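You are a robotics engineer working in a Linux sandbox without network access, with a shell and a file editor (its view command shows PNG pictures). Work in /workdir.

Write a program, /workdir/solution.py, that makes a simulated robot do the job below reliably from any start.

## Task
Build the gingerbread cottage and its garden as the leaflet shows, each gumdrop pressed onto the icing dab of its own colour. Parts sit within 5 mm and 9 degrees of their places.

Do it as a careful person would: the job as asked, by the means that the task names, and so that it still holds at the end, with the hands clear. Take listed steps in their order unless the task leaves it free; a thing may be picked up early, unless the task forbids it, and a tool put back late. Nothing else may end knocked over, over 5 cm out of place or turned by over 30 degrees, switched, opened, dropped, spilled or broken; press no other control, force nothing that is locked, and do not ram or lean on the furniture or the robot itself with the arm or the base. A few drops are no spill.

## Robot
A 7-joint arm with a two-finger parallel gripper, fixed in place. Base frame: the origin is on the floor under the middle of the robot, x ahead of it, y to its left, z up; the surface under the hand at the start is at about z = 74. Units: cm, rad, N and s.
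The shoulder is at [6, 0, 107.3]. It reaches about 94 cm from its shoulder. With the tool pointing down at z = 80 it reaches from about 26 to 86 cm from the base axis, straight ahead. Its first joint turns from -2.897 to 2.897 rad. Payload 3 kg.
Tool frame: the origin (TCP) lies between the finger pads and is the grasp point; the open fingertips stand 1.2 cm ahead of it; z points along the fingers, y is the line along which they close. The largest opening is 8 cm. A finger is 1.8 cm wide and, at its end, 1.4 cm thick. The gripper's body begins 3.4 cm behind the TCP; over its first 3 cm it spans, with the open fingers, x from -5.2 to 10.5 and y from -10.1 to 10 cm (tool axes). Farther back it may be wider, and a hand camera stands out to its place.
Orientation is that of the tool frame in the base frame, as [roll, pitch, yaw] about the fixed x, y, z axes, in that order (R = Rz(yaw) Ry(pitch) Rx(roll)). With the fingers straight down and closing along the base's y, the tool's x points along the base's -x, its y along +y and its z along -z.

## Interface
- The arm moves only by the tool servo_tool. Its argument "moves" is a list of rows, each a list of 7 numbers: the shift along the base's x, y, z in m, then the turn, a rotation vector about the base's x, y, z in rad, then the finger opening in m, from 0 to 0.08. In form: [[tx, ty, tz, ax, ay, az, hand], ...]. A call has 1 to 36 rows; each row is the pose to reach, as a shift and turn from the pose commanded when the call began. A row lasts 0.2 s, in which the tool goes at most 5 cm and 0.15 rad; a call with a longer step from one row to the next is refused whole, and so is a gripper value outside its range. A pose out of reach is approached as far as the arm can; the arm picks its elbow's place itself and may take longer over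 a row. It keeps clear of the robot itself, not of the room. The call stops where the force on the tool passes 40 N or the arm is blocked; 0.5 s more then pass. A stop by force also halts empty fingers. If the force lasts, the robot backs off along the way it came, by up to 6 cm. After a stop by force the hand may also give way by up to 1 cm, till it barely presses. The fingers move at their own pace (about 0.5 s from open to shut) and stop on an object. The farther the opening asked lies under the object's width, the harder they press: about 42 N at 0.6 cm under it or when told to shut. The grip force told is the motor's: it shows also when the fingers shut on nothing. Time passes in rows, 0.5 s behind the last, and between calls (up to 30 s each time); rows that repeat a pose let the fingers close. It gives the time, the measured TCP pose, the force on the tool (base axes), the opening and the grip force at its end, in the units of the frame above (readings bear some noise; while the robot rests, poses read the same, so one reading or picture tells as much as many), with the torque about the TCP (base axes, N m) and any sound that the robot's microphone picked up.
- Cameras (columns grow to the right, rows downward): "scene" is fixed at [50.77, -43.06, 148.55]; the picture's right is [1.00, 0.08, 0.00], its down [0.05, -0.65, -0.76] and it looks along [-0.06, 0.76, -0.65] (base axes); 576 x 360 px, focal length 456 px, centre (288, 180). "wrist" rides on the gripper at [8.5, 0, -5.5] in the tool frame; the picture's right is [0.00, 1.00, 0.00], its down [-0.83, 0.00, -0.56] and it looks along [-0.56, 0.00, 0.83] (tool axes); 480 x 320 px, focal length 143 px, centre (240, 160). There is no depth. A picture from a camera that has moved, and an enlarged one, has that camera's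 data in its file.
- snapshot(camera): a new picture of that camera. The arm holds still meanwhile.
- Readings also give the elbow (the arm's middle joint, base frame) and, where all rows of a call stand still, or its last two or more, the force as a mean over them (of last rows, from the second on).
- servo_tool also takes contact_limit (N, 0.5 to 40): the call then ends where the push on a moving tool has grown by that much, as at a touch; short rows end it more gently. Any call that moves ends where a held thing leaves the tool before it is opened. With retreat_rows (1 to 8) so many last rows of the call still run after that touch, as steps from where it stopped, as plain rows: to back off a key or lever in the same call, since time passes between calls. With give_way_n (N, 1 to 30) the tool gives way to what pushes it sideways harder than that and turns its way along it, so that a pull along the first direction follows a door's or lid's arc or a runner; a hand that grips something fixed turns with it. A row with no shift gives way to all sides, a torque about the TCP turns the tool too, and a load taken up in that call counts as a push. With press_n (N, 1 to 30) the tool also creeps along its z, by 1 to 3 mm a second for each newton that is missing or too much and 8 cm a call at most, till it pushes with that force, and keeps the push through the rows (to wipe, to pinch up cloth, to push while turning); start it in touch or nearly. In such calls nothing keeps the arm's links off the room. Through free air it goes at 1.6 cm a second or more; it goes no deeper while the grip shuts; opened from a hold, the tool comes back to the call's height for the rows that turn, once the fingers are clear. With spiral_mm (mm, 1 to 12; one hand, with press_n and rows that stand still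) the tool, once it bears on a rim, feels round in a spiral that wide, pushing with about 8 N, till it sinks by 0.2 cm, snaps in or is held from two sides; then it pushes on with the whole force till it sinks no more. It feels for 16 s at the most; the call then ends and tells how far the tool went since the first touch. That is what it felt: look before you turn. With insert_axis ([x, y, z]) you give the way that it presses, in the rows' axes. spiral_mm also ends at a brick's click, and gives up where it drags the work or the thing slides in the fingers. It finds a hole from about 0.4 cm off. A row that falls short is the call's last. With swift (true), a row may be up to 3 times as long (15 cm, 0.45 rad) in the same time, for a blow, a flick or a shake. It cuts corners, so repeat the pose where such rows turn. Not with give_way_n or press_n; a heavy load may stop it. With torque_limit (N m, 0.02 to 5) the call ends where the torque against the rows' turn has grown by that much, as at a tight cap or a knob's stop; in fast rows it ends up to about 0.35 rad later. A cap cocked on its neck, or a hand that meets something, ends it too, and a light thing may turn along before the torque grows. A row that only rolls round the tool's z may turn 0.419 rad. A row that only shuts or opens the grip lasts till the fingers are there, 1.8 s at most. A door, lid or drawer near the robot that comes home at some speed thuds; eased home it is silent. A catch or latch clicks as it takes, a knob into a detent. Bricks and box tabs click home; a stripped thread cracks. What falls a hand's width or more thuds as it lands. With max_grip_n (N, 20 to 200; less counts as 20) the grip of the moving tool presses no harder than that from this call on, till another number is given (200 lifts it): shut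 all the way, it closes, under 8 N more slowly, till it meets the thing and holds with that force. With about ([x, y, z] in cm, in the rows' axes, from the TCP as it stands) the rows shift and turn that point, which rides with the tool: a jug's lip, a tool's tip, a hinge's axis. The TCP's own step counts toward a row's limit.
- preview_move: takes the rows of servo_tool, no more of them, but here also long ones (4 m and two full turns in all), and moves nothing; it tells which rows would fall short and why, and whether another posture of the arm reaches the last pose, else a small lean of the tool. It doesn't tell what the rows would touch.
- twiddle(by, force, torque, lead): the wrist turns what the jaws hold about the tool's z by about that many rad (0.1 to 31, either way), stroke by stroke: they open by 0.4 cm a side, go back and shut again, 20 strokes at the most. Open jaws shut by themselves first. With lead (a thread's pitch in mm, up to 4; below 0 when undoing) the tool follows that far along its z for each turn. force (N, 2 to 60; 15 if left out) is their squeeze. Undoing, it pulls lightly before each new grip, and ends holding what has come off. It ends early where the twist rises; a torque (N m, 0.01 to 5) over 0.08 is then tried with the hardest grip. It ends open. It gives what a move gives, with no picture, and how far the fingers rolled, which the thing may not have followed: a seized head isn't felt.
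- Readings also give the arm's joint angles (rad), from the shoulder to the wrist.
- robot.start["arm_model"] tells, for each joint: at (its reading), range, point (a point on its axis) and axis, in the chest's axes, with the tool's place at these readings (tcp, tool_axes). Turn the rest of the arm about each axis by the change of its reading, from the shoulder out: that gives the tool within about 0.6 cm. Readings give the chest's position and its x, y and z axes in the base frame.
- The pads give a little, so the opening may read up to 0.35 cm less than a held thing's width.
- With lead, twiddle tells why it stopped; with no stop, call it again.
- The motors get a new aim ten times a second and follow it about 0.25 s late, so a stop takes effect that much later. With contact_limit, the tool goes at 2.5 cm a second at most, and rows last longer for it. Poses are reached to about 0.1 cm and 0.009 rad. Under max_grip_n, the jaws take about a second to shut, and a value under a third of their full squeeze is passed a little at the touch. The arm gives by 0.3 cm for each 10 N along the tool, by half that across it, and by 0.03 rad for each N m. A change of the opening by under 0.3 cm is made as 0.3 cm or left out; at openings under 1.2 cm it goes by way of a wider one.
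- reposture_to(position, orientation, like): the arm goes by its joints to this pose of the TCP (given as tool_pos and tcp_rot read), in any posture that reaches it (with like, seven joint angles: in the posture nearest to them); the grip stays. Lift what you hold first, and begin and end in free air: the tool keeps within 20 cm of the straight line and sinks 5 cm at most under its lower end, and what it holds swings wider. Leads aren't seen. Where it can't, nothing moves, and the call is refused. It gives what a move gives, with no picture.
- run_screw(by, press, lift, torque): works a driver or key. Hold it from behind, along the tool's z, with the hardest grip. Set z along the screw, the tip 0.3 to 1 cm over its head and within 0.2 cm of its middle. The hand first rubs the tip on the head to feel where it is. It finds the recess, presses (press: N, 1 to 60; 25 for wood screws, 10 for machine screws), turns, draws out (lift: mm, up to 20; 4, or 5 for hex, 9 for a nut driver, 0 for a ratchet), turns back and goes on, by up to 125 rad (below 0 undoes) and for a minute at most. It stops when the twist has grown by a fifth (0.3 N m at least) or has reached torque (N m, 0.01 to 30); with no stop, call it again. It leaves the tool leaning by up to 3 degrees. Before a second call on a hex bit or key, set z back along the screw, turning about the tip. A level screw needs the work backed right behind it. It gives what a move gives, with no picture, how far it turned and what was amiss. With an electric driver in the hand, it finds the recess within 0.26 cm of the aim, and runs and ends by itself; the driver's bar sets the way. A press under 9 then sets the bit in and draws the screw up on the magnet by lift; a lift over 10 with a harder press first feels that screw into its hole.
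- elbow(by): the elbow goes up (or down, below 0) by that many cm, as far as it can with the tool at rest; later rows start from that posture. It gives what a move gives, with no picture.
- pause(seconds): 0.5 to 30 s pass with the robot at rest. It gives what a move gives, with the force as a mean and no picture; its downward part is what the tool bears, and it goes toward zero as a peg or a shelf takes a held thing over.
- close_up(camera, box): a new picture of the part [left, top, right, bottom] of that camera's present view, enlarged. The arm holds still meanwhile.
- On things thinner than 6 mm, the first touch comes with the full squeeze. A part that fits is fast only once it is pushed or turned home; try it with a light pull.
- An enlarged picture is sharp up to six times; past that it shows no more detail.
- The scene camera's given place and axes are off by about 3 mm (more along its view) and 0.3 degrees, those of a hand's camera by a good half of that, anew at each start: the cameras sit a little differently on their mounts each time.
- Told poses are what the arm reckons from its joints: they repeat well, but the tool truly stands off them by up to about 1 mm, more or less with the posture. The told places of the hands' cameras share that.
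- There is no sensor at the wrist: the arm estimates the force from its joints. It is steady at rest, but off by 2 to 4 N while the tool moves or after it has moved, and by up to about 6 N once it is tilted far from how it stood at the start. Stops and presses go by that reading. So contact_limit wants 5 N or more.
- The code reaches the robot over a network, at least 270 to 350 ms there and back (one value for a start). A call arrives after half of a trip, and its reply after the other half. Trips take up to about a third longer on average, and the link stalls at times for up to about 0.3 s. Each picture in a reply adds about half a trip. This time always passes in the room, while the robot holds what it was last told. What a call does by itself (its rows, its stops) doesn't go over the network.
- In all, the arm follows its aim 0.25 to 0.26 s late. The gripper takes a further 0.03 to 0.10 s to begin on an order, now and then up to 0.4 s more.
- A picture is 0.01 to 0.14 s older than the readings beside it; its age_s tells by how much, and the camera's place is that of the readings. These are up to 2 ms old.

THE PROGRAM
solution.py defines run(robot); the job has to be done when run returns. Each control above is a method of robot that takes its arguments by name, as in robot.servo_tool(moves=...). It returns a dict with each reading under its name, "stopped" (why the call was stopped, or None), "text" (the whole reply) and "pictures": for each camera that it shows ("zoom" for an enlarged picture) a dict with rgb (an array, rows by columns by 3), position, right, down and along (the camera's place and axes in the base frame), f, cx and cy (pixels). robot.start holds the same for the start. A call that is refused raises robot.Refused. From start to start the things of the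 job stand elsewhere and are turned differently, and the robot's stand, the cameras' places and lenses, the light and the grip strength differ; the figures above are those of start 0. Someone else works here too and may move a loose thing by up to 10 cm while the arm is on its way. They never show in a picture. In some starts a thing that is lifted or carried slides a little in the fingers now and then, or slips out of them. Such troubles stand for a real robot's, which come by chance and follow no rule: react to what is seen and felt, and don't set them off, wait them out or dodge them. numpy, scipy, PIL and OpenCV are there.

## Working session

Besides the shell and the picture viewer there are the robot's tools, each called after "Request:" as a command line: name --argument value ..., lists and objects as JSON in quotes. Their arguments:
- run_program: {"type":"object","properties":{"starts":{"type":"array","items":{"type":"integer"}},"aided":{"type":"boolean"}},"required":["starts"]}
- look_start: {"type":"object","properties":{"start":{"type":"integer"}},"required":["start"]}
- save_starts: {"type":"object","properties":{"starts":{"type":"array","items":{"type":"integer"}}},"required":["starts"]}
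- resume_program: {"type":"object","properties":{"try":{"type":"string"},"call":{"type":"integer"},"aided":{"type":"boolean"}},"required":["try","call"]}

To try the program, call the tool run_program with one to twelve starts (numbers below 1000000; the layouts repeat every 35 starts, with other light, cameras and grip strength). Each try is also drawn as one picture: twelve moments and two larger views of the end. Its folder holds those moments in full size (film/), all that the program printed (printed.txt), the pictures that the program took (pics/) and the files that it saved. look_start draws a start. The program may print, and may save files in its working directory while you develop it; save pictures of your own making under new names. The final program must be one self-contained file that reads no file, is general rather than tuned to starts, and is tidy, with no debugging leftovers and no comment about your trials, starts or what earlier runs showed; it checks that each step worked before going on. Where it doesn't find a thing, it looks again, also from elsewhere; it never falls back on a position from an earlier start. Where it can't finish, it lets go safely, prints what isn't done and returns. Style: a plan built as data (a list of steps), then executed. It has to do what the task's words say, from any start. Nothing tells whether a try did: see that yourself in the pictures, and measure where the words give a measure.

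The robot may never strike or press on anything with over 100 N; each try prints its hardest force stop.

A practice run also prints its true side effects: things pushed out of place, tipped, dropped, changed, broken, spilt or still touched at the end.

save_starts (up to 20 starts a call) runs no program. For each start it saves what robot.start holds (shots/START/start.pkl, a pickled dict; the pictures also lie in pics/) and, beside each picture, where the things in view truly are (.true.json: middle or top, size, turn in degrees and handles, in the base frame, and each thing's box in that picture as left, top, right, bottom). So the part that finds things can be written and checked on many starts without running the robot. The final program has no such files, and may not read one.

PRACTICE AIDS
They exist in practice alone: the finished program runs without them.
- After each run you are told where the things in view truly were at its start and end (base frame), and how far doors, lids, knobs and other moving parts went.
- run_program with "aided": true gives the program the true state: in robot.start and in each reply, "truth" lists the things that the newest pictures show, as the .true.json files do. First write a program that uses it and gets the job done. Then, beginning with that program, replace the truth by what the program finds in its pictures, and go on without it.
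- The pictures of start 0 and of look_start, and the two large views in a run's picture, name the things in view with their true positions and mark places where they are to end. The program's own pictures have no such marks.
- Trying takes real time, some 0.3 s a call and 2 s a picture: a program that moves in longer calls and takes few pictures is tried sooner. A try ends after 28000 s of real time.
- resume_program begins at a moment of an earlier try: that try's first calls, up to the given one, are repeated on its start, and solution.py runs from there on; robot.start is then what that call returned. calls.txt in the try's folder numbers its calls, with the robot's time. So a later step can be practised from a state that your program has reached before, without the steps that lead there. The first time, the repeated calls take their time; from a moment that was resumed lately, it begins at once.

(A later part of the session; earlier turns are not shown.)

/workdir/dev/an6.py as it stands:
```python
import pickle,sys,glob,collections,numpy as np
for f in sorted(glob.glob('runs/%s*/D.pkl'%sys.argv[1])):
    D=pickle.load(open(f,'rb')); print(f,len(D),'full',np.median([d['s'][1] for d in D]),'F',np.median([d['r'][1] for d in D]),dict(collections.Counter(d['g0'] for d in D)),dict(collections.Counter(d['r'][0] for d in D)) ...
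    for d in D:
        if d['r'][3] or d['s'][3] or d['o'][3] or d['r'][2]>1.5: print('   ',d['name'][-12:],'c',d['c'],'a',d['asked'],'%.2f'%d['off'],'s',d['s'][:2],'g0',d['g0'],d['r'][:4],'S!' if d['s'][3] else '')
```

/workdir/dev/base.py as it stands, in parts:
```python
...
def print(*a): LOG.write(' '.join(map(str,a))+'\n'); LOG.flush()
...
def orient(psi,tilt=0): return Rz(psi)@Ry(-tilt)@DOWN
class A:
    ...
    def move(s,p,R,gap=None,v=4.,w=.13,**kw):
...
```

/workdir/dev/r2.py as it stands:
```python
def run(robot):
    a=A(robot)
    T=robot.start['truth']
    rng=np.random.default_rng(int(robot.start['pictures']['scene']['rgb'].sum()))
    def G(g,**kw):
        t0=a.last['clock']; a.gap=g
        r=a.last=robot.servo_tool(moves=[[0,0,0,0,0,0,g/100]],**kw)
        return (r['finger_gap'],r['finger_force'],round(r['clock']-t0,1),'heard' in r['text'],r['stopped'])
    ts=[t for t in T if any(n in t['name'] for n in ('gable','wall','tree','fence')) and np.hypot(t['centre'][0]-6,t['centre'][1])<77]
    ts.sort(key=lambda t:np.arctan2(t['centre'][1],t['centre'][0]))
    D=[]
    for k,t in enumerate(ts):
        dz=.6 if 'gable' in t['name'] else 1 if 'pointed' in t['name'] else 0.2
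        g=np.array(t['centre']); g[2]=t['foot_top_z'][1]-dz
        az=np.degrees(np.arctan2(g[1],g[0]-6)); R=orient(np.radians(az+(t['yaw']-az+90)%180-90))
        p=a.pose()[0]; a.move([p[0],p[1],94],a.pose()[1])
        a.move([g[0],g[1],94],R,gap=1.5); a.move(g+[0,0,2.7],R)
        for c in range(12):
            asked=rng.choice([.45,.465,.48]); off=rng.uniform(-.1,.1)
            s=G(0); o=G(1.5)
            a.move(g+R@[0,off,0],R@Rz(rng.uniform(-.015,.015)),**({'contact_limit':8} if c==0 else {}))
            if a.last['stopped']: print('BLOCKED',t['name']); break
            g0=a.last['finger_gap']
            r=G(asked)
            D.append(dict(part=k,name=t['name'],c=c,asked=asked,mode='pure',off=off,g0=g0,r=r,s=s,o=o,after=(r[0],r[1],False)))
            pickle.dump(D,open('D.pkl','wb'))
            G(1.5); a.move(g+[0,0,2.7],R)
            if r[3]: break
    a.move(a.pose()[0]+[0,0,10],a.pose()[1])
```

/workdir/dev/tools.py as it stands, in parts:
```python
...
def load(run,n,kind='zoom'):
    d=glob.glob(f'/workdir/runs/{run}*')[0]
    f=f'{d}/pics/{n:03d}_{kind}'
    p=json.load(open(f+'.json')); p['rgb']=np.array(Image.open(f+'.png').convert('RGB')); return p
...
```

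View /workdir/pics/m.png

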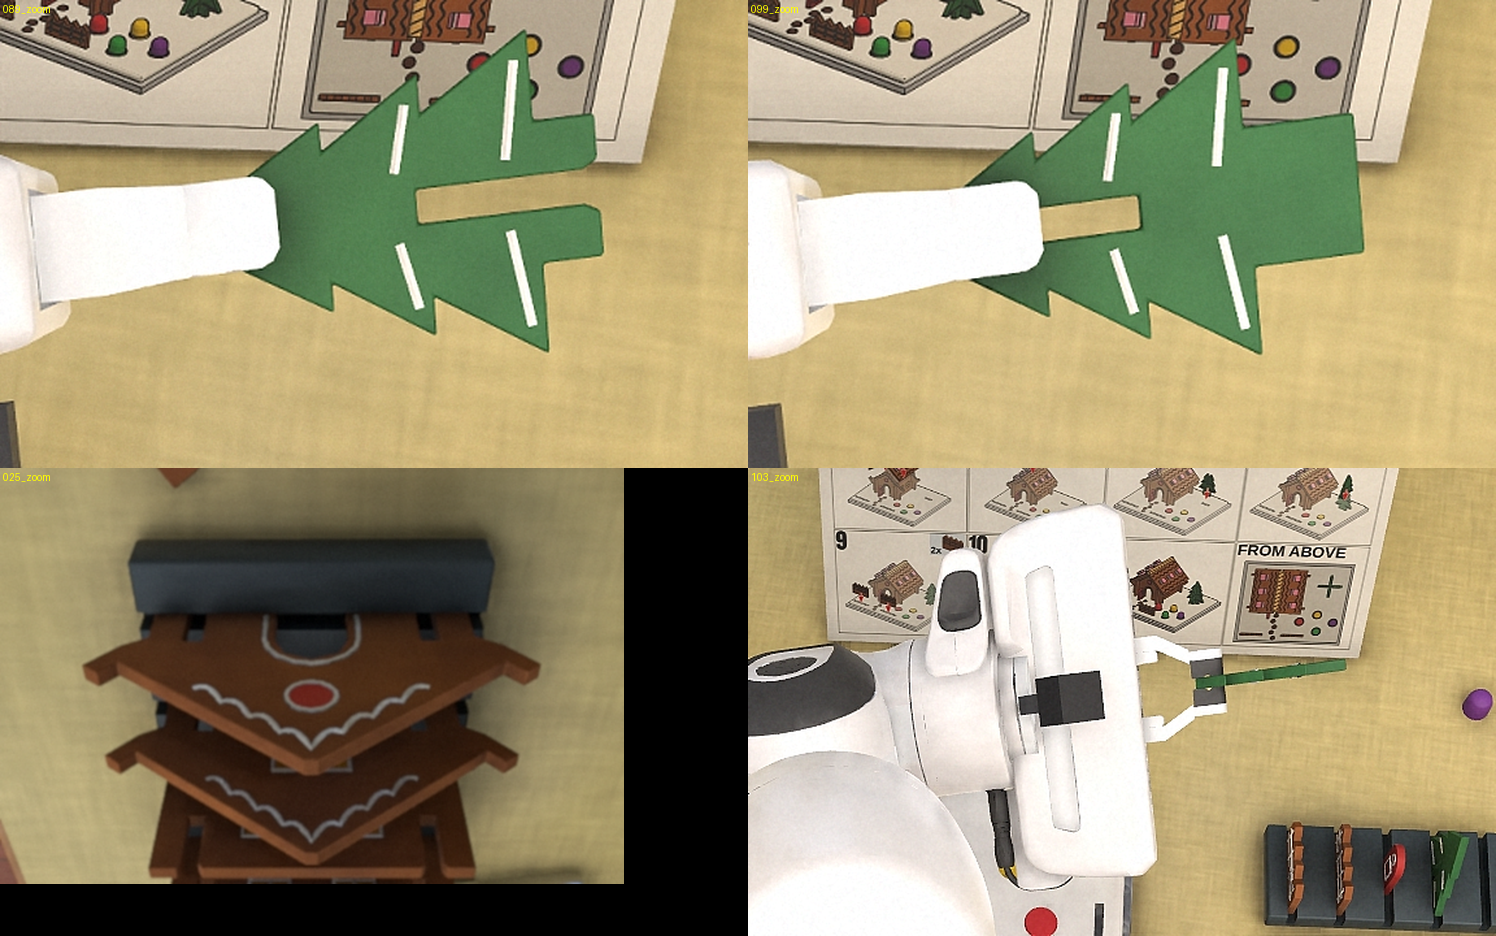

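```bash
cd /workdir; python3 - <<'E'
import pickle,glob,itertools
for f in sorted(glob.glob('/workdir/runs/019*/D.pkl')):
    if '57' in f: continue
    D=pickle.load(open(f,'rb')); print(f[-14:])
    for k,g in itertools.groupby(D,key=lambda d:d['part']):
        g=list(g)
        if 'wall' in g[0]['name'] or 'fence' in g[0]['name']: continue
        print('  ',g[0]['name'][:7],' '.join('%+.0f:%.0f/%.0f/%.0f%s'%(d['off']*100,d['r'][0]*100,d['r'][1],d['r'][2]*10,'!' if d['r'][3] else '') for d in g))
E
grep -c heard runs/019_start45/log.txt; grep -n "stopped in" runs/019_start{45,27,26}/log.txt | cut -c1-220 | head -8
```

```text
9_start1/D.pkl
   forked  +2:59/8/11 +2:59/8/13 +0:59/8/13 +2:59/8/13 -1:59/8/14 +6:59/8/13 -1:59/8/12 -8:59/9/12 +4:59/9/11 -8:59/9/13 -9:59/8/14 -1:59/8/13
   pointed +5:59/9/14 -6:59/9/13 -1:56/23/16!
   window  -0:59/8/12 +6:40/0/12!
   doorway -5:59/9/12 +9:59/8/13 -9:59/9/14 +8:59/9/12 +9:59/8/13 -4:59/9/13 +6:59/9/12 -5:59/9/13 +5:59/8/12 -9:59/9/11 +2:62/42/16!
_start19/D.pkl
   forked  +1:58/8/10 -2:58/8/12 +3:58/8/13 +2:58/8/13 -6:58/8/13 +3:58/8/10 +9:58/8/10 +5:58/9/12 -2:58/8/11 +2:58/8/10 -4:58/8/11 +2:58/8/12
   pointed -6:61/9/13 -4:61/9/13 -9:115/32/13!
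   window  -7:61/9/12 +8:61/9/12 +4:61/9/13 -5:61/9/13 -5:61/9/12 -1:61/9/14 -1:61/8/11 -5:61/9/12 +9:61/9/12 -6:58/8/12 +1:61/9/13 -3:61/8/12
   doorway +4:76/22/18!
_start26/D.pkl
   forked  +8:61/5/13 +5:58/5/13 -7:58/5/11 +3:58/5/14 +9:58/5/13 +10:58/5/14 -1:58/5/13 -4:58/5/13 -7:58/5/13 -9:58/6/12 +5:58/5/11 +8:58/5/11
   pointed -2:61/5/12 -3:61/5/15 +8:61/5/13 -7:61/5/13 +2:61/5/14 +9:61/6/13 +10:61/5/13 -3:61/5/11 +10:61/6/11 +2:61/5/12 +7:61/6/14 -8:61/5/11
   window  +5:61/6/15 +2:61/6/13 +3:61/5/13 +9:61/6/13 -2:61/4/13 -3:61/5/13 +5:61/6/11 -3:61/6/13 +4:61/5/11 -6:61/6/13 +5:61/5/13 +2:61/5/15
   doorway -4:61/6/13 -3:61/5/13 +9:61/5/13 +1:61/5/13 -5:61/4/13 +1:61/6/12 +6:61/5/12 -9:61/5/13 +9:61/6/12 +7:61/5/13 -4:61/5/11 +3:61/6/13
_start27/D.pkl
   forked  +1:59/8/12 -0:59/8/13 +4:59/8/12 +3:59/8/12 +2:59/8/12 -8:59/7/12 -5:59/8/10 -8:59/8/11 +6:59/8/14 -10:59/8/13 -9:59/8/12 -5:59/8/12
   pointed -7:50/40/14!
   window  -8:61/9/12 +9:61/9/12 +8:61/9/10 +3:40/0/13!
   doorway +1:61/8/12 -1:61/9/13 +10:61/8/15 +4:61/9/12 -4:61/8/10 -3:61/9/13 +3:61/9/11!
_start45/D.pkl
   forked  -3:59/7/13 +8:59/8/12 -4:59/8/11 +8:59/7/12 +4:59/7/13 -5:59/8/10 -6:59/8/13 -4:59/8/13 +6:59/8/11 -9:59/8/13 +10:59/7/12 +5:59/7/12
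   pointed +6:59/8/13 -4:59/8/10 -4:59/8/11 +3:59/8/12 -5:59/8/12 +10:59/8/13 -7:59/8/13 -8:59/8/11 -8:59/8/13 -5:59/8/13 +5:59/8/13 -2:59/7/13
   window  +8:59/8/12 +6:59/8/12 +2:59/8/15 -7:59/7/11 -9:59/8/12 +6:59/8/12 -1:59/8/12 -1:59/8/13 -4:59/8/14 -1:59/8/13 -1:59/8/12 -0:59/8/12
   doorway +3:62/8/13 -3:59/8/12 -4:59/8/14 +2:59/8/12 -3:59/8/13 -4:59/8/11 -3:59/8/11 +7:59/8/13 -2:62/8/11 +9:59/8/13 +9:59/8/13 +10:59/8/13
_start64/D.pkl
   forked  -9:59/8/13 -8:59/9/11 +8:59/8/11 +9:59/8/12 -8:59/9/13 -1:59/9/12 +1:59/8/11 -10:59/8/10 +3:59/9/13 +2:59/9/11 -10:59/9/13 -9:59/8/12
   pointed +7:65/40/13!
   window  +3:59/9/13 +4:59/9/15 +5:59/9/12 -3:59/9/11 +4:59/8/11 +3:59/9/10 +4:59/9/13 -6:59/9/12 -1:59/9/13 +3:59/8/12 +3:59/8/10 +5:59/9/12
   doorway +10:59/9/12 -9:59/9/15 -9:59/9/13 -10:59/9/13 -5:59/9/13 -4:59/8/13 +5:65/42/14!
9_start7/D.pkl
   forked  +8:59/5/12 -8:59/5/12 +3:59/5/11 +2:59/5/13 -7:59/5/13 +4:59/6/13 -9:59/5/13 +9:59/5/12 +4:59/6/11 -8:59/6/13 -1:59/5/13 +3:59/5/13
   pointed +2:61/6/11 -7:61/5/13 -7:61/6/14 +8:61/6/11 +2:61/6/13 -2:61/5/12 -10:61/5/13 -7:61/6/13 -8:61/5/13 -7:61/6/13 +7:61/6/13 +2:61/5/12
   window  -3:61/6/12 -9:61/5/12 -5:61/5/11 -7:61/6/12 -1:61/6/13 -6:61/5/11 -6:61/6/13 +6:61/5/13 +7:61/6/13 +1:61/6/13 -1:61/6/13 -7:61/6/13
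   doorway -1:61/6/12 +9:61/5/13 +8:61/5/12 +9:61/6/13 +10:61/6/13 -0:61/6/13 -0:61/5/11 -9:61/6/12 +2:61/5/13 +7:61/5/11 -3:61/5/13 -8:61/6/11
0
runs/019_start45/log.txt:58:move 1 err [ 0.11 -0.07  1.07] [-0.0124 -0.0032 -0.0054] stopped in row 1: the force on the tool changed by as much as was asked; the commanded pose now lies on the row's line, as far along as
runs/019_start45/log.txt:59:   EXTRA ["stopped in row 1: the force on the tool changed by as much as was asked; the commanded pose now lies on the row's line, as far along as the tool got"]
runs/019_start27/log.txt:53:move 1 err [ 0.01 -0.05  1.41] [ 0.0046 -0.0012 -0.002 ] stopped in row 1: the force on the tool passed its limit at 45 N (the readings are from after the stop); the commanded pose is now the 
runs/019_start27/log.txt:54:   EXTRA ['stops so far: 1, the hardest at 45 N', 'stopped in row 1: the force on the tool passed its limit at 45 N (the readings are from after the stop); the commanded pose is now the measur
```

```bash
cd /workdir; python3 - <<'E'
s=open('dev/r2.py').read()
s=s.replace("('gable','wall','tree','fence')","('gable','pointed')")
s=s.replace("dz=.6 if 'gable' in t['name'] else 1 if 'pointed' in t['name'] else 0.2","dz=1.8 if 'gable' in t['name'] else 2.4")
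s=s.replace("g+[0,0,2.7]","g+[0,0,dz+1.8]").replace("range(12)","range(26)").replace("[.45,.465,.48]","[.455,.47]")
open('dev/r2.py','w').write(s)
E
cat dev/base.py dev/r2.py > solution.py
```

```text
(no output)
```

Request:
run_program --starts '[1,19,27,57,64]' --aided true

```text
start 1: the program ran to its end; ended at 88 s after 64 calls; force stops 0; side effects: gb gable0 broken; gb gable1 broken; gb tree1 broken; picture: runs/020_start1/film.png
truly, at the start (base frame, cm): iced cake board middle [43.9, 35.8, 75.1], turned -44.0 degrees; gingerbread side wall middle [25.5, 57.0, 78.2], turned 28.0 degrees; doorway gable middle [21.9, 63.7, 79.7], turned 28.0 degrees; gingerbread roof panel middle [14.3, 45.2, 75.0], turned 66.0 degrees; gingerbread fence middle [63.3, 28.0, 76.9], turned 40.0 degrees; gingerbread side wall middle [27.3, 53.7, 78.2], turned 28.0 degrees; window gable middle [23.7, 60.3, 79.7], turned 28.0 degrees; gingerbread roof panel middle [6.8, 67.4, 75.0], turned 138.0 degrees; gingerbread fence middle [65.6, 25.3, 76.9], turned 40.0 degrees; forked tree half middle [72.6, 17.0, 78.8], turned 40.0 degrees; pointed tree half middle [70.3, 19.8, 79.1], turned 40.0 degrees; red gingerbread door middle [67.9, 22.5, 77.3], turned 40.0 degrees; wafer roll middle [87.9, 15.0, 74.7], turned 24.0 degrees; red gumdrop middle [38.1, 14.2, 75.0], turned 81.0 degrees; yellow gumdrop middle [50.2, 8.4, 75.5], turned 123.0 degrees; green gumdrop middle [67.8, 9.4, 75.0], turned 149.0 degrees
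truly, at the end (base frame, cm): iced cake board middle [43.9, 35.8, 75.1], turned -44.0 degrees; gingerbread side wall middle [25.5, 57.0, 78.2], turned 28.0 degrees; doorway gable middle [286.7, -1742.9, -5995.1], turned 28.0 degrees; gingerbread roof panel middle [14.3, 45.2, 75.0], turned 66.0 degrees; gingerbread fence middle [63.3, 28.0, 76.9], turned 40.0 degrees; gingerbread side wall middle [27.3, 53.7, 78.2], turned 28.0 degrees; window gable middle [3.9, -2025.9, -5995.1], turned 28.0 degrees; gingerbread roof panel middle [6.8, 67.4, 75.0], turned 138.0 degrees; gingerbread fence middle [65.6, 25.3, 76.9], turned 40.0 degrees; forked tree half middle [72.6, 17.0, 78.8], turned 40.0 degrees; pointed tree half middle [-278.9, -2308.8, -5995.7], turned 41.0 degrees; red gingerbread door middle [67.9, 22.5, 77.3], turned 40.0 degrees; wafer roll middle [87.9, 15.0, 74.7], turned 24.0 degrees; red gumdrop middle [38.1, 14.2, 75.0], turned 81.0 degrees; yellow gumdrop middle [50.2, 8.4, 75.5], turned 123.0 degrees; green gumdrop middle [67.8, 9.4, 75.0], turned 149.0 degrees

start 19: the program ran to its end; ended at 43 s after 28 calls; force stops 0; side effects: gb gable0 broken; gb gable1 broken; gb tree1 broken; picture: runs/020_start19/film.png
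truly, at the start (base frame, cm): iced cake board middle [39.3, 48.5, 75.1], turned 136.0 degrees; gingerbread side wall middle [19.0, 66.4, 78.2], turned 63.0 degrees; doorway gable middle [12.2, 69.8, 79.7], turned 63.0 degrees; gingerbread roof panel middle [12.7, 45.1, 75.0], turned -141.0 degrees; gingerbread fence middle [65.1, 39.9, 76.9], turned 17.0 degrees; gingerbread side wall middle [22.3, 64.6, 78.2], turned 63.0 degrees; window gable middle [15.6, 68.1, 79.7], turned 63.0 degrees; gingerbread roof panel middle [-5.7, 71.0, 75.0], turned 92.0 degrees; gingerbread fence middle [66.2, 36.5, 76.9], turned 17.0 degrees; forked tree half middle [69.4, 26.2, 78.8], turned 17.0 degrees; pointed tree half middle [68.4, 29.6, 79.1], turned 17.0 degrees; red gingerbread door middle [67.3, 33.0, 77.3], turned 17.0 degrees; wafer roll middle [37.0, 22.4, 74.7], turned 144.0 degrees; red gumdrop middle [38.0, 13.8, 75.0], turned 7.0 degrees; yellow gumdrop middle [33.1, 33.1, 75.0], turned -24.0 degrees; green gumdrop middle [43.5, 13.2, 75.0], turned 123.0 degrees
truly, at the end (base frame, cm): iced cake board middle [39.3, 48.5, 75.1], turned 136.0 degrees; gingerbread side wall middle [18.9, 66.4, 78.2], turned 63.0 degrees; doorway gable middle [279.3, -1736.0, -5995.1], turned 63.0 degrees; gingerbread roof panel middle [12.7, 45.1, 75.0], turned -141.0 degrees; gingerbread fence middle [65.1, 39.9, 76.9], turned 17.0 degrees; gingerbread side wall middle [22.3, 64.6, 78.2], turned 63.0 degrees; window gable middle [-3.5, -2018.8, -5995.1], turned 63.0 degrees; gingerbread roof panel middle [-5.7, 71.0, 75.0], turned 92.0 degrees; gingerbread fence middle [66.2, 36.5, 76.9], turned 17.0 degrees; forked tree half middle [69.4, 26.2, 78.8], turned 17.0 degrees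; pointed tree half middle [-286.4, -2301.7, -5995.7], turned 17.0 degrees; red gingerbread door middle [67.3, 33.0, 77.3], turned 17.0 degrees; purple gumdrop middle [26.0, 40.1, 75.0], turned 179.0 degrees; wide slotted block middle [17.3, 67.2, 75.0], turned -27.0 degrees; leaflet middle [51.0, 74.4, 87.3], turned -47.0 degrees

start 27: the program ran to its end; ended at 42 s after 28 calls; force stops 0; side effects: gb gable0 broken; gb gable1 broken; gb tree1 broken; picture: runs/020_start27/film.png
truly, at the start (base frame, cm): iced cake board middle [45.8, 38.3, 75.1], turned -136.0 degrees; gingerbread side wall middle [31.0, 57.3, 78.2], turned 19.0 degrees; doorway gable middle [28.5, 64.5, 79.7], turned 19.0 degrees; gingerbread roof panel middle [20.5, 41.7, 75.0], turned 45.0 degrees; gingerbread fence middle [61.7, 31.1, 76.9], turned 42.0 degrees; gingerbread side wall middle [32.3, 53.7, 78.2], turned 19.0 degrees; window gable middle [29.8, 60.9, 79.7], turned 19.0 degrees; gingerbread roof panel middle [4.7, 50.5, 75.0], turned 55.0 degrees; gingerbread fence middle [64.1, 28.5, 76.9], turned 42.0 degrees; forked tree half middle [71.4, 20.4, 78.8], turned 42.0 degrees; pointed tree half middle [69.0, 23.1, 79.1], turned 42.0 degrees; red gingerbread door middle [66.5, 25.8, 77.3], turned 42.0 degrees; wafer roll middle [65.3, 9.0, 75.2], turned 135.0 degrees; red gumdrop middle [53.2, 9.8, 75.0], turned -15.0 degrees; yellow gumdrop middle [45.3, 8.4, 75.0], turned -62.0 degrees; green gumdrop middle [82.2, 15.9, 75.0], turned 156.0 degrees
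truly, at the end (base frame, cm): iced cake board middle [45.8, 38.3, 75.1], turned -136.0 degrees; gingerbread side wall middle [31.1, 57.1, 78.3], turned 19.0 degrees; doorway gable middle [289.9, -1746.5, -5995.1], turned 19.0 degrees; gingerbread roof panel middle [20.5, 41.7, 75.0], turned 45.0 degrees; gingerbread fence middle [61.7, 31.1, 76.9], turned 42.0 degrees; gingerbread side wall middle [32.3, 53.7, 78.2], turned 19.0 degrees; window gable middle [7.1, -2029.3, -5995.1], turned 19.0 degrees; gingerbread roof panel middle [4.7, 50.5, 75.0], turned 55.0 degrees; gingerbread fence middle [64.1, 28.5, 76.9], turned 42.0 degrees; forked tree half middle [71.4, 20.4, 78.8], turned 42.0 degrees; pointed tree half middle [-275.7, -2312.3, -5995.7], turned 42.0 degrees; red gingerbread door middle [66.5, 25.8, 77.3], turned 42.0 degrees; wafer roll middle [65.3, 9.0, 75.2], turned 135.0 degrees; red gumdrop middle [53.2, 9.8, 75.0], turned -15.0 degrees; yellow gumdrop middle [45.3, 8.4, 75.0], turned -62.0 degrees; green gumdrop middle [82.2, 15.9, 75.0], turned 156.0 degrees

start 57: the program ran to its end; ended at 103 s after 76 calls; force stops 0; side effects: gb gable0 broken; gb gable1 broken; gb tree1 broken; picture: runs/020_start57/film.png
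truly, at the start (base frame, cm): iced cake board middle [48.2, 36.3, 75.1], turned 54.0 degrees; gingerbread side wall middle [35.0, 61.7, 78.2], turned 41.0 degrees; doorway gable middle [30.0, 67.4, 79.7], turned 41.0 degrees; gingerbread roof panel middle [23.7, 44.9, 75.0], turned -71.0 degrees; gingerbread fence middle [68.4, 28.3, 76.9], turned 38.0 degrees; gingerbread side wall middle [37.5, 58.8, 78.2], turned 41.0 degrees; window gable middle [32.5, 64.5, 79.7], turned 41.0 degrees; gingerbread roof panel middle [13.8, 70.3, 75.0], turned -114.0 degrees; gingerbread fence middle [70.6, 25.4, 76.9], turned 38.0 degrees; forked tree half middle [77.3, 17.0, 78.8], turned 38.0 degrees; pointed tree half middle [75.1, 19.8, 79.1], turned 38.0 degrees; red gingerbread door middle [72.8, 22.6, 77.3], turned 38.0 degrees; wafer roll middle [62.8, 1.0, 74.7], turned 66.0 degrees; red gumdrop middle [79.3, 8.1, 75.0], turned 76.0 degrees; yellow gumdrop middle [64.1, 13.4, 75.5], turned 104.0 degrees; green gumdrop middle [58.2, 12.1, 75.2], turned -70.0 degrees
truly, at the end (base frame, cm): iced cake board middle [48.2, 36.3, 75.1], turned 54.0 degrees; gingerbread side wall middle [35.2, 61.5, 78.3], turned 41.0 degrees; doorway gable middle [289.9, -1739.5, -5995.1], turned 42.0 degrees; gingerbread roof panel middle [23.7, 44.9, 75.0], turned -71.0 degrees; gingerbread fence middle [68.3, 28.4, 76.9], turned 38.0 degrees; gingerbread side wall middle [37.5, 58.8, 78.2], turned 41.0 degrees; window gable middle [7.1, -2022.3, -5995.1], turned 41.0 degrees; gingerbread roof panel middle [13.8, 70.3, 75.0], turned -114.0 degrees; gingerbread fence middle [70.6, 25.6, 76.9], turned 38.0 degrees; forked tree half middle [77.5, 16.7, 78.8], turned 38.0 degrees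; pointed tree half middle [-275.8, -2305.2, -5995.7], turned 37.0 degrees; red gingerbread door middle [72.8, 22.7, 77.3], turned 38.0 degrees; wafer roll middle [62.8, 1.0, 74.7], turned 66.0 degrees; red gumdrop middle [79.3, 8.1, 75.0], turned 76.0 degrees; yellow gumdrop middle [64.1, 13.4, 75.5], turned 104.0 degrees; green gumdrop middle [58.2, 12.1, 75.2], turned -70.0 degrees

start 64: the program ran to its end; ended at 153 s after 118 calls; force stops 0; side effects: gb gable0 broken; gb gable1 broken; gb tree1 broken; picture: runs/020_start64/film.png
truly, at the start (base frame, cm): iced cake board middle [42.7, 39.1, 75.1], turned -46.0 degrees; gingerbread side wall middle [34.2, 66.9, 78.2], turned 62.0 degrees; doorway gable middle [27.5, 70.5, 79.7], turned 62.0 degrees; gingerbread roof panel middle [21.5, 50.8, 75.0], turned 50.0 degrees; gingerbread fence middle [67.0, 31.6, 76.9], turned 41.0 degrees; gingerbread side wall middle [37.6, 65.1, 78.2], turned 62.0 degrees; window gable middle [30.9, 68.7, 79.7], turned 62.0 degrees; gingerbread roof panel middle [8.6, 60.7, 75.0], turned -85.0 degrees; gingerbread fence middle [69.3, 28.8, 76.9], turned 41.0 degrees; forked tree half middle [76.3, 20.6, 78.8], turned 41.0 degrees; pointed tree half middle [74.0, 23.4, 79.1], turned 41.0 degrees; red gingerbread door middle [71.6, 26.1, 77.3], turned 41.0 degrees; wafer roll middle [60.0, 3.0, 74.7], turned 44.0 degrees; red gumdrop middle [36.7, 23.0, 75.0], turned 171.0 degrees; yellow gumdrop middle [58.0, 23.4, 75.3], turned 86.0 degrees; green gumdrop middle [62.3, 41.0, 75.0], turned -10.0 degrees
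truly, at the end (base frame, cm): iced cake board middle [42.7, 39.1, 75.1], turned -46.0 degrees; gingerbread side wall middle [34.2, 66.9, 78.2], turned 62.0 degrees; doorway gable middle [290.3, -1739.4, -5995.1], turned 62.0 degrees; gingerbread roof panel middle [21.5, 50.8, 75.0], turned 50.0 degrees; gingerbread fence middle [67.0, 31.6, 76.9], turned 41.0 degrees; gingerbread side wall middle [37.6, 65.2, 78.2], turned 62.0 degrees; window gable middle [7.5, -2022.4, -5995.1], turned 62.0 degrees; gingerbread roof panel middle [8.6, 60.7, 75.0], turned -85.0 degrees; gingerbread fence middle [69.3, 28.8, 76.9], turned 41.0 degrees; forked tree half middle [76.3, 20.6, 78.8], turned 41.0 degrees; pointed tree half middle [-275.3, -2305.2, -5995.7], turned 41.0 degrees; red gingerbread door middle [71.6, 26.1, 77.3], turned 41.0 degrees; wafer roll middle [60.0, 3.0, 74.7], turned 44.0 degrees; red gumdrop middle [36.7, 23.0, 75.0], turned 171.0 degrees; yellow gumdrop middle [58.0, 23.4, 75.3], turned 86.0 degrees; green gumdrop middle [62.3, 41.0, 75.0], turned -10.0 degrees
```

```bash
cd /workdir; python3 dev/an6.py 020; grep -c heard runs/020*/log.txt
```

```text
runs/020_start1/D.pkl 9 full 33.7 F 8.9 {1.49: 9} {0.59: 6, 0.62: 2, 0.4: 1}
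    ed tree half c 3 a 0.47 0.02 s (0.0, 34.2) g0 1.49 (0.62, 41.9, 1.3, True) 
    window gable c 3 a 0.455 -0.08 s (0.0, 35.0) g0 1.49 (0.4, 0.1, 1.4, True) 
    oorway gable c 0 a 0.455 0.04 s (0.0, 33.9) g0 1.49 (0.62, 42.9, 1.3, True) 
runs/020_start19/D.pkl 3 full 33.8 F 41.1 {1.51: 3} {0.61: 1, 0.4: 1, 0.65: 1}
    ed tree half c 0 a 0.455 0.01 s (0.0, 34.0) g0 1.51 (0.61, 42.9, 1.1, True) 
    window gable c 0 a 0.455 -0.02 s (0.0, 32.9) g0 1.51 (0.4, 0.7, 1.2, True) 
    oorway gable c 0 a 0.47 0.03 s (0.0, 33.8) g0 1.51 (0.65, 41.1, 1.2, True) 
runs/020_start27/D.pkl 3 full 32.1 F 40.5 {1.5: 3} {0.62: 1, 0.4: 1, 0.64: 1}
    ed tree half c 0 a 0.455 -0.06 s (0.0, 32.1) g0 1.5 (0.62, 41.0, 1.4, True) 
    window gable c 0 a 0.47 0.05 s (0.0, 30.4) g0 1.5 (0.4, 0.0, 1.2, True) 
    oorway gable c 0 a 0.47 0.05 s (0.0, 33.1) g0 1.5 (0.64, 40.5, 1.5, True) 
runs/020_start57/D.pkl 11 full 34.8 F 8.9 {1.5: 11} {0.59: 8, 0.7: 1, 0.41: 1, 0.68: 1}
    ed tree half c 7 a 0.455 0.09 s (0.0, 34.9) g0 1.5 (0.7, 19.3, 1.9, True) 
    window gable c 1 a 0.455 -0.03 s (0.0, 34.8) g0 1.5 (0.41, 0.0, 1.2, True) 
    oorway gable c 0 a 0.455 0.06 s (0.0, 34.6) g0 1.5 (0.68, 41.0, 1.2, True) 
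runs/020_start64/D.pkl 18 full 34.1 F 8.75 {1.51: 18} {0.65: 1, 0.41: 1, 0.59: 15, 0.73: 1}
    ed tree half c 0 a 0.47 -0.09 s (0.0, 31.0) g0 1.51 (0.65, 22.7, 2.0, True) 
    window gable c 0 a 0.47 -0.08 s (0.0, 30.0) g0 1.51 (0.41, 0.2, 1.3, True) 
    oorway gable c 3 a 0.47 -0.01 s (0.0, 34.1) g0 1.51 (0.59, 8.7, 2.0, False) 
    oorway gable c 15 a 0.47 -0.06 s (0.0, 34.2) g0 1.51 (0.73, 38.2, 1.2, True) 
runs/020_start1/log.txt:0
runs/020_start19/log.txt:0
runs/020_start27/log.txt:0
runs/020_start57/log.txt:0
runs/020_start64/log.txt:0
```

```bash
cd /workdir; python3 - <<'E'
s=open('dev/r2.py').read()
s=s.replace("('gable','pointed')","('gable','pointed','wall')")
s=s.replace("dz=1.8 if 'gable' in t['name'] else 2.4","dz=1.5 if 'wall' in t['name'] else .1 if 'gable' in t['name'] else .3")
s=s.replace("    D=[]\n","    D=[]\n    ts.sort(key=lambda t:'wall' in t['name']); ts=ts[:4]\n")
s=s.replace("range(26)","range(8 if 'wall' in t['name'] else 24)")
s+="""    a.move([50,0,100],orient(0))
    for k in range(10):
        a1=round(rng.uniform(.1,1.15),2); a2=round(rng.uniform(.3,1.15),2); kw=dict(max_grip_n=20 if k>=5 else 200)
        print('FREE',kw,a1,a2,*['%.2f/%.0f/%.1f'%G(x,**kw)[:3] for x in (0,a1,a2,1.5,.46)])
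"""
open('dev/r2.py','w').write(s)
E
cat dev/base.py dev/r2.py > solution.py
```

```text
(no output)
```

Request:
run_program --starts '[1,19,27,57,64]' --aided true

```text
start 1: the program ran to its end; ended at 510 s after 406 calls; force stops 1, the hardest at 40 N; side effects: none; picture: runs/021_start1/film.png
truly, at the start (base frame, cm): iced cake board middle [43.9, 35.8, 75.1], turned -44.0 degrees; gingerbread side wall middle [25.5, 57.0, 78.2], turned 28.0 degrees; doorway gable middle [21.9, 63.7, 79.7], turned 28.0 degrees; gingerbread roof panel middle [14.3, 45.2, 75.0], turned 66.0 degrees; gingerbread fence middle [63.3, 28.0, 76.9], turned 40.0 degrees; gingerbread side wall middle [27.3, 53.7, 78.2], turned 28.0 degrees; window gable middle [23.7, 60.3, 79.7], turned 28.0 degrees; gingerbread roof panel middle [6.8, 67.4, 75.0], turned 138.0 degrees; gingerbread fence middle [65.6, 25.3, 76.9], turned 40.0 degrees; forked tree half middle [72.6, 17.0, 78.8], turned 40.0 degrees; pointed tree half middle [70.3, 19.8, 79.1], turned 40.0 degrees; red gingerbread door middle [67.9, 22.5, 77.3], turned 40.0 degrees; wafer roll middle [87.9, 15.0, 74.7], turned 24.0 degrees; red gumdrop middle [38.1, 14.2, 75.0], turned 81.0 degrees; yellow gumdrop middle [50.2, 8.4, 75.5], turned 123.0 degrees; green gumdrop middle [67.8, 9.4, 75.0], turned 149.0 degrees
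truly, at the end (base frame, cm): iced cake board middle [43.9, 35.8, 75.1], turned -44.0 degrees; gingerbread side wall middle [25.5, 57.0, 78.2], turned 28.0 degrees; doorway gable middle [21.7, 64.2, 79.7], turned 28.0 degrees; gingerbread roof panel middle [14.3, 45.2, 75.0], turned 66.0 degrees; gingerbread fence middle [63.3, 28.0, 76.9], turned 40.0 degrees; gingerbread side wall middle [27.3, 53.7, 78.2], turned 28.0 degrees; window gable middle [23.7, 60.4, 79.7], turned 28.0 degrees; gingerbread roof panel middle [6.8, 67.4, 75.0], turned 138.0 degrees; gingerbread fence middle [65.6, 25.2, 76.9], turned 40.0 degrees; forked tree half middle [72.6, 17.0, 78.8], turned 40.0 degrees; pointed tree half middle [70.3, 19.7, 79.1], turned 40.0 degrees; red gingerbread door middle [68.0, 22.5, 77.3], turned 40.0 degrees; wafer roll middle [87.9, 15.0, 74.7], turned 24.0 degrees; red gumdrop middle [38.1, 14.2, 75.0], turned 81.0 degrees; yellow gumdrop middle [50.2, 8.4, 75.5], turned 123.0 degrees; green gumdrop middle [67.8, 9.4, 75.0], turned 149.0 degrees

start 19: the program ran to its end; ended at 503 s after 412 calls; force stops 0; side effects: gb gable0 broken; gb wall1 broken; gb gable1 broken; picture: runs/021_start19/film.png
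truly, at the start (base frame, cm): iced cake board middle [39.3, 48.5, 75.1], turned 136.0 degrees; gingerbread side wall middle [19.0, 66.4, 78.2], turned 63.0 degrees; doorway gable middle [12.2, 69.8, 79.7], turned 63.0 degrees; gingerbread roof panel middle [12.7, 45.1, 75.0], turned -141.0 degrees; gingerbread fence middle [65.1, 39.9, 76.9], turned 17.0 degrees; gingerbread side wall middle [22.3, 64.6, 78.2], turned 63.0 degrees; window gable middle [15.6, 68.1, 79.7], turned 63.0 degrees; gingerbread roof panel middle [-5.7, 71.0, 75.0], turned 92.0 degrees; gingerbread fence middle [66.2, 36.5, 76.9], turned 17.0 degrees; forked tree half middle [69.4, 26.2, 78.8], turned 17.0 degrees; pointed tree half middle [68.4, 29.6, 79.1], turned 17.0 degrees; red gingerbread door middle [67.3, 33.0, 77.3], turned 17.0 degrees; wafer roll middle [37.0, 22.4, 74.7], turned 144.0 degrees; red gumdrop middle [38.0, 13.8, 75.0], turned 7.0 degrees; yellow gumdrop middle [33.1, 33.1, 75.0], turned -24.0 degrees; green gumdrop middle [43.5, 13.2, 75.0], turned 123.0 degrees
truly, at the end (base frame, cm): iced cake board middle [39.3, 48.5, 75.1], turned 136.0 degrees; gingerbread side wall middle [19.0, 66.4, 78.2], turned 63.0 degrees; doorway gable middle [279.3, -1736.0, -5995.1], turned 63.0 degrees; gingerbread roof panel middle [12.7, 45.1, 75.0], turned -141.0 degrees; gingerbread fence middle [65.2, 39.8, 76.9], turned 17.0 degrees; gingerbread side wall middle [67.2, -1948.1, -5996.6], turned 64.0 degrees; window gable middle [-3.2, -2018.9, -5995.1], turned 63.0 degrees; gingerbread roof panel middle [-5.7, 71.0, 75.0], turned 92.0 degrees; gingerbread fence middle [66.3, 36.4, 76.9], turned 17.0 degrees; forked tree half middle [69.4, 26.0, 78.8], turned 17.0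 degrees; pointed tree half middle [68.4, 29.6, 79.1], turned 17.0 degrees; red gingerbread door middle [67.3, 32.9, 77.3], turned 17.0 degrees; wafer roll middle [37.0, 22.4, 74.7], turned 144.0 degrees; red gumdrop middle [38.0, 13.8, 75.0], turned 7.0 degrees; yellow gumdrop middle [33.1, 33.1, 75.0], turned -24.0 degrees; green gumdrop middle [43.5, 13.2, 75.0], turned 123.0 degrees

start 27: the program ran to its end; ended at 646 s after 544 calls; force stops 0; side effects: gb gable1 broken; picture: runs/021_start27/film.png
truly, at the start (base frame, cm): iced cake board middle [45.8, 38.3, 75.1], turned -136.0 degrees; gingerbread side wall middle [31.0, 57.3, 78.2], turned 19.0 degrees; doorway gable middle [28.5, 64.5, 79.7], turned 19.0 degrees; gingerbread roof panel middle [20.5, 41.7, 75.0], turned 45.0 degrees; gingerbread fence middle [61.7, 31.1, 76.9], turned 42.0 degrees; gingerbread side wall middle [32.3, 53.7, 78.2], turned 19.0 degrees; window gable middle [29.8, 60.9, 79.7], turned 19.0 degrees; gingerbread roof panel middle [4.7, 50.5, 75.0], turned 55.0 degrees; gingerbread fence middle [64.1, 28.5, 76.9], turned 42.0 degrees; forked tree half middle [71.4, 20.4, 78.8], turned 42.0 degrees; pointed tree half middle [69.0, 23.1, 79.1], turned 42.0 degrees; red gingerbread door middle [66.5, 25.8, 77.3], turned 42.0 degrees; wafer roll middle [65.3, 9.0, 75.2], turned 135.0 degrees; red gumdrop middle [53.2, 9.8, 75.0], turned -15.0 degrees; yellow gumdrop middle [45.3, 8.4, 75.0], turned -62.0 degrees; green gumdrop middle [82.2, 15.9, 75.0], turned 156.0 degrees
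truly, at the end (base frame, cm): iced cake board middle [45.8, 38.3, 75.1], turned -136.0 degrees; gingerbread side wall middle [31.0, 57.3, 78.2], turned 19.0 degrees; doorway gable middle [28.5, 64.5, 79.7], turned 19.0 degrees; gingerbread roof panel middle [20.5, 41.7, 75.0], turned 45.0 degrees; gingerbread fence middle [61.8, 31.1, 76.9], turned 42.0 degrees; gingerbread side wall middle [32.3, 53.7, 78.2], turned 19.0 degrees; window gable middle [7.1, -2029.3, -5995.1], turned 19.0 degrees; gingerbread roof panel middle [4.7, 50.5, 75.0], turned 55.0 degrees; gingerbread fence middle [64.2, 28.4, 76.9], turned 42.0 degrees; forked tree half middle [71.4, 20.4, 78.8], turned 42.0 degrees; pointed tree half middle [69.0, 23.1, 79.1], turned 42.0 degrees; red gingerbread door middle [66.6, 25.7, 77.3], turned 42.0 degrees; wafer roll middle [65.3, 9.0, 75.2], turned 135.0 degrees; red gumdrop middle [53.2, 9.8, 75.0], turned -15.0 degrees; yellow gumdrop middle [45.3, 8.4, 75.0], turned -62.0 degrees; green gumdrop middle [82.2, 15.9, 75.0], turned 156.0 degrees

start 57: the program ran to its end; ended at 492 s after 418 calls; force stops 1, the hardest at 40 N; side effects: none; picture: runs/021_start57/film.png
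truly, at the start (base frame, cm): iced cake board middle [48.2, 36.3, 75.1], turned 54.0 degrees; gingerbread side wall middle [35.0, 61.7, 78.2], turned 41.0 degrees; doorway gable middle [30.0, 67.4, 79.7], turned 41.0 degrees; gingerbread roof panel middle [23.7, 44.9, 75.0], turned -71.0 degrees; gingerbread fence middle [68.4, 28.3, 76.9], turned 38.0 degrees; gingerbread side wall middle [37.5, 58.8, 78.2], turned 41.0 degrees; window gable middle [32.5, 64.5, 79.7], turned 41.0 degrees; gingerbread roof panel middle [13.8, 70.3, 75.0], turned -114.0 degrees; gingerbread fence middle [70.6, 25.4, 76.9], turned 38.0 degrees; forked tree half middle [77.3, 17.0, 78.8], turned 38.0 degrees; pointed tree half middle [75.1, 19.8, 79.1], turned 38.0 degrees; red gingerbread door middle [72.8, 22.6, 77.3], turned 38.0 degrees; wafer roll middle [62.8, 1.0, 74.7], turned 66.0 degrees; red gumdrop middle [79.3, 8.1, 75.0], turned 76.0 degrees; yellow gumdrop middle [64.1, 13.4, 75.5], turned 104.0 degrees; green gumdrop middle [58.2, 12.1, 75.2], turned -70.0 degrees
truly, at the end (base frame, cm): iced cake board middle [48.2, 36.3, 75.1], turned 54.0 degrees; gingerbread side wall middle [35.0, 61.7, 78.2], turned 41.0 degrees; doorway gable middle [30.3, 67.0, 79.7], turned 41.0 degrees; gingerbread roof panel middle [23.7, 44.9, 75.0], turned -71.0 degrees; gingerbread fence middle [68.4, 28.3, 76.9], turned 38.0 degrees; gingerbread side wall middle [37.5, 58.8, 78.2], turned 41.0 degrees; window gable middle [32.5, 64.5, 79.7], turned 41.0 degrees; gingerbread roof panel middle [13.8, 70.3, 75.0], turned -114.0 degrees; gingerbread fence middle [70.6, 25.5, 76.9], turned 38.0 degrees; forked tree half middle [77.3, 17.0, 78.8], turned 38.0 degrees; pointed tree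 half middle [75.0, 19.8, 79.1], turned 38.0 degrees; red gingerbread door middle [72.8, 22.7, 77.3], turned 38.0 degrees; wafer roll middle [62.8, 1.0, 74.7], turned 66.0 degrees; red gumdrop middle [79.3, 8.1, 75.0], turned 76.0 degrees; yellow gumdrop middle [64.1, 13.4, 75.5], turned 104.0 degrees; green gumdrop middle [58.2, 12.1, 75.2], turned -70.0 degrees

start 64: the program ran to its end; ended at 609 s after 499 calls; force stops 0; side effects: none; picture: runs/021_start64/film.png
truly, at the start (base frame, cm): iced cake board middle [42.7, 39.1, 75.1], turned -46.0 degrees; gingerbread side wall middle [34.2, 66.9, 78.2], turned 62.0 degrees; doorway gable middle [27.5, 70.5, 79.7], turned 62.0 degrees; gingerbread roof panel middle [21.5, 50.8, 75.0], turned 50.0 degrees; gingerbread fence middle [67.0, 31.6, 76.9], turned 41.0 degrees; gingerbread side wall middle [37.6, 65.1, 78.2], turned 62.0 degrees; window gable middle [30.9, 68.7, 79.7], turned 62.0 degrees; gingerbread roof panel middle [8.6, 60.7, 75.0], turned -85.0 degrees; gingerbread fence middle [69.3, 28.8, 76.9], turned 41.0 degrees; forked tree half middle [76.3, 20.6, 78.8], turned 41.0 degrees; pointed tree half middle [74.0, 23.4, 79.1], turned 41.0 degrees; red gingerbread door middle [71.6, 26.1, 77.3], turned 41.0 degrees; wafer roll middle [60.0, 3.0, 74.7], turned 44.0 degrees; red gumdrop middle [36.7, 23.0, 75.0], turned 171.0 degrees; yellow gumdrop middle [58.0, 23.4, 75.3], turned 86.0 degrees; green gumdrop middle [62.3, 41.0, 75.0], turned -10.0 degrees
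truly, at the end (base frame, cm): iced cake board middle [42.7, 39.1, 75.1], turned -46.0 degrees; gingerbread side wall middle [34.2, 66.9, 78.2], turned 62.0 degrees; doorway gable middle [27.5, 70.5, 79.7], turned 62.0 degrees; gingerbread roof panel middle [21.5, 50.8, 75.0], turned 50.0 degrees; gingerbread fence middle [66.9, 31.6, 76.9], turned 41.0 degrees; gingerbread side wall middle [37.6, 65.1, 78.2], turned 62.0 degrees; window gable middle [30.8, 68.7, 79.7], turned 62.0 degrees; gingerbread roof panel middle [8.6, 60.7, 75.0], turned -85.0 degrees; gingerbread fence middle [69.3, 28.9, 76.9], turned 41.0 degrees; forked tree half middle [76.3, 20.7, 78.8], turned 41.0 degrees; pointed tree half middle [73.9, 23.5, 79.1], turned 40.0 degrees; red gingerbread door middle [71.6, 26.2, 77.3], turned 41.0 degrees; wafer roll middle [60.0, 3.0, 74.7], turned 44.0 degrees; red gumdrop middle [36.7, 23.0, 75.0], turned 171.0 degrees; yellow gumdrop middle [58.0, 23.4, 75.3], turned 86.0 degrees; green gumdrop middle [62.3, 41.0, 75.0], turned -10.0 degrees
```

```bash
cd /workdir; python3 dev/an6.py 021; grep -c heard runs/021*/log.txt; cat runs/021*/log.txt | grep FREE | sed "s/FREE {'max_grip_n': //" | sort -n
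```

```text
runs/021_start1/D.pkl 56 full 33.9 F 8.2 {1.49: 56} {0.59: 56}
runs/021_start19/D.pkl 58 full 34.0 F 8.2 {1.51: 58} {0.58: 41, 0.43: 1, 0.4: 14, 0.61: 2}
    window gable c 6 a 0.47 -0.03 s (0.0, 34.1) g0 1.51 (0.43, 0.2, 1.2, True) 
    ad side wall c 2 a 0.455 -0.03 s (0.0, 34.1) g0 1.51 (0.4, 0.0, 1.3, True) 
runs/021_start27/D.pkl 80 full 32.45 F 8.0 {1.5: 80} {0.59: 50, 0.58: 22, 0.61: 8}
runs/021_start57/D.pkl 58 full 34.8 F 8.3 {1.5: 58} {0.59: 35, 0.58: 23}
runs/021_start64/D.pkl 72 full 34.0 F 8.3 {1.51: 72} {0.59: 48, 0.57: 24}
runs/021_start1/log.txt:0
runs/021_start19/log.txt:0
runs/021_start27/log.txt:1
runs/021_start57/log.txt:0
runs/021_start64/log.txt:0
20} 0.11 0.38 0.00/8/1.2 0.00/9/1.1 0.40/0/1.2 1.50/0/1.2 0.58/0/1.3
20} 0.14 1.06 0.00/26/1.2 0.00/26/1.1 1.10/0/1.2 1.50/0/1.0 0.66/0/1.2
20} 0.22 0.79 0.00/8/1.0 0.20/0/1.2 0.80/0/1.4 1.50/0/1.2 0.59/0/1.4
20} 0.25 0.32 0.00/8/1.3 0.22/0/1.2 0.22/0/1.0 1.51/0/1.3 0.61/0/1.2
20} 0.29 0.41 0.00/27/1.6 0.22/0/1.4 0.40/0/1.6 1.51/0/1.0 0.61/0/1.3
20} 0.37 0.78 0.00/26/1.2 0.41/0/1.1 0.81/0/1.1 1.51/0/1.2 0.62/0/1.4
20} 0.39 0.79 0.00/8/1.2 0.41/0/1.2 0.80/0/1.5 1.50/0/1.2 0.59/0/1.2
20} 0.49 0.69 0.00/10/1.3 0.40/0/1.0 0.61/0/1.0 1.50/0/1.0 0.61/0/1.4
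20} 0.51 1.13 0.00/26/1.3 0.61/0/1.2 1.12/0/1.1 1.51/0/1.1 0.40/0/1.9
20} 0.58 1.1 0.00/8/1.2 0.59/0/1.0 1.10/0/1.0 1.50/0/1.2 0.59/0/1.4
20} 0.67 0.9 0.00/15/1.0 0.59/0/1.2 1.00/0/1.0 1.50/0/1.2 0.59/0/1.2
20} 0.72 0.33 0.00/19/1.3 0.81/0/1.5 0.40/0/2.0 1.52/0/1.2 0.62/0/1.5
20} 0.72 0.84 0.00/9/1.3 0.81/0/1.3 0.81/0/1.1 1.49/0/1.3 0.59/0/1.3
20} 0.76 0.42 0.00/8/1.2 0.81/0/1.1 0.59/0/1.5 1.51/0/1.3 0.59/0/1.2
20} 0.77 0.41 0.00/9/1.5 0.81/0/1.3 1.02/0/1.6 1.52/0/1.3 0.65/0/1.6
20} 0.78 0.84 0.00/9/1.1 0.80/0/1.2 0.80/0/1.1 1.50/0/1.2 0.61/0/1.3
20} 0.78 0.92 0.00/9/1.0 0.80/0/1.2 0.80/0/1.1 1.50/0/1.2 0.59/0/1.3
20} 0.83 0.47 0.00/8/1.1 0.79/0/1.0 0.61/0/1.5 1.51/0/1.3 0.61/0/1.2
20} 0.83 0.95 0.00/9/1.2 0.81/0/1.1 0.81/0/1.0 1.51/0/1.1 0.59/0/1.3
20} 0.88 0.56 0.00/7/1.1 0.81/0/1.2 0.59/0/1.7 1.51/0/1.2 0.59/0/1.3
20} 1.02 0.86 0.00/8/1.3 1.01/0/1.3 1.01/0/1.0 1.51/0/1.1 0.61/0/1.4
20} 1.02 0.94 0.00/26/1.3 0.99/0/1.1 0.99/0/1.2 1.49/0/1.0 0.47/0/2.0
20} 1.1 0.63 0.00/25/1.0 1.10/0/1.0 0.61/0/1.2 1.50/0/1.3 0.59/0/1.2
20} 1.13 0.37 0.00/9/1.1 1.11/0/1.2 0.30/0/1.9 1.49/0/1.3 0.59/0/1.3
20} 1.14 0.61 0.00/7/1.3 1.08/0/1.2 0.59/0/1.3 1.49/0/1.1 0.59/0/1.3
200} 0.12 0.33 0.00/34/1.3 0.00/34/1.0 0.41/0/1.6 1.51/0/1.2 0.41/0/1.5
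200} 0.12 0.64 0.00/34/1.1 0.00/34/1.0 0.59/0/1.3 1.51/0/1.3 0.41/0/1.2
200} 0.13 0.64 0.00/34/1.2 0.00/34/1.0 0.61/0/1.6 1.51/0/1.2 0.40/0/1.2
200} 0.15 0.94 0.00/33/1.3 0.00/32/1.1 0.99/0/1.2 1.50/0/1.3 0.40/0/1.2
200} 0.26 1.02 0.00/34/1.6 0.22/0/1.5 1.01/0/1.2 1.51/0/1.3 0.40/0/1.2
200} 0.28 0.65 0.00/34/1.1 0.19/0/1.3 0.59/0/1.5 1.49/0/1.1 0.40/0/1.3
200} 0.32 1.05 0.00/35/1.2 0.41/0/1.5 1.00/0/1.0 1.50/0/1.4 0.41/0/1.0
200} 0.36 0.36 0.00/34/1.2 0.40/0/1.3 0.40/0/1.1 1.49/0/1.3 0.40/0/1.2
200} 0.52 0.6 0.00/32/1.1 0.61/0/1.2 0.61/0/1.0 1.50/0/1.2 0.40/0/1.3
200} 0.6 0.48 0.00/35/1.2 0.59/0/1.2 0.59/0/1.0 1.50/0/1.0 0.41/0/1.2
200} 0.6 0.6 0.00/35/1.2 0.59/0/1.2 0.59/0/1.0 1.50/0/1.3 0.41/0/1.1
200} 0.69 0.35 0.00/32/1.2 0.61/0/1.6 0.34/0/1.5 1.54/0/1.3 0.45/0/1.1
200} 0.69 0.54 0.00/34/1.4 0.59/0/1.3 0.59/0/1.1 1.49/0/1.3 0.40/0/1.3
200} 0.69 0.77 0.00/34/1.0 0.61/0/1.3 0.79/0/1.0 1.51/0/1.2 0.40/0/1.1
200} 0.72 0.52 0.00/34/1.9 0.79/0/1.2 0.61/0/1.6 1.51/0/1.3 0.40/0/1.3
200} 0.77 0.31 0.00/34/1.1 0.79/0/1.4 0.40/0/1.4 1.48/0/1.3 0.40/0/1.2
200} 0.82 1.14 0.00/33/1.2 0.80/0/1.2 1.10/0/1.6 1.50/0/1.3 0.40/0/1.2
200} 0.93 1.05 0.00/35/1.2 1.00/0/1.2 1.00/0/1.0 1.50/0/1.2 0.41/0/1.2
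200} 0.94 1.11 0.00/34/1.1 0.99/0/1.3 1.08/0/1.7 1.49/0/1.1 0.40/0/1.2
200} 0.95 0.39 0.00/34/1.3 0.99/0/1.3 0.40/0/1.3 1.49/0/1.1 0.40/0/1.3
200} 1.01 0.62 0.00/35/1.2 1.00/0/1.2 0.61/0/1.5 1.51/0/1.3 0.42/0/1.0
200} 1.04 0.51 0.00/34/1.0 1.00/0/1.3 0.59/0/1.3 1.51/0/1.2 0.41/0/1.1
200} 1.09 0.33 0.00/34/1.3 1.11/0/1.2 0.41/0/1.3 1.51/0/1.3 0.41/0/1.2
200} 1.14 0.33 0.00/33/1.2 1.10/0/1.2 0.40/0/1.3 1.50/0/1.3 0.40/0/1.2
200} 1.14 0.59 0.00/34/1.0 1.11/0/1.3 0.59/0/1.2 1.51/0/1.1 0.41/0/1.2
```

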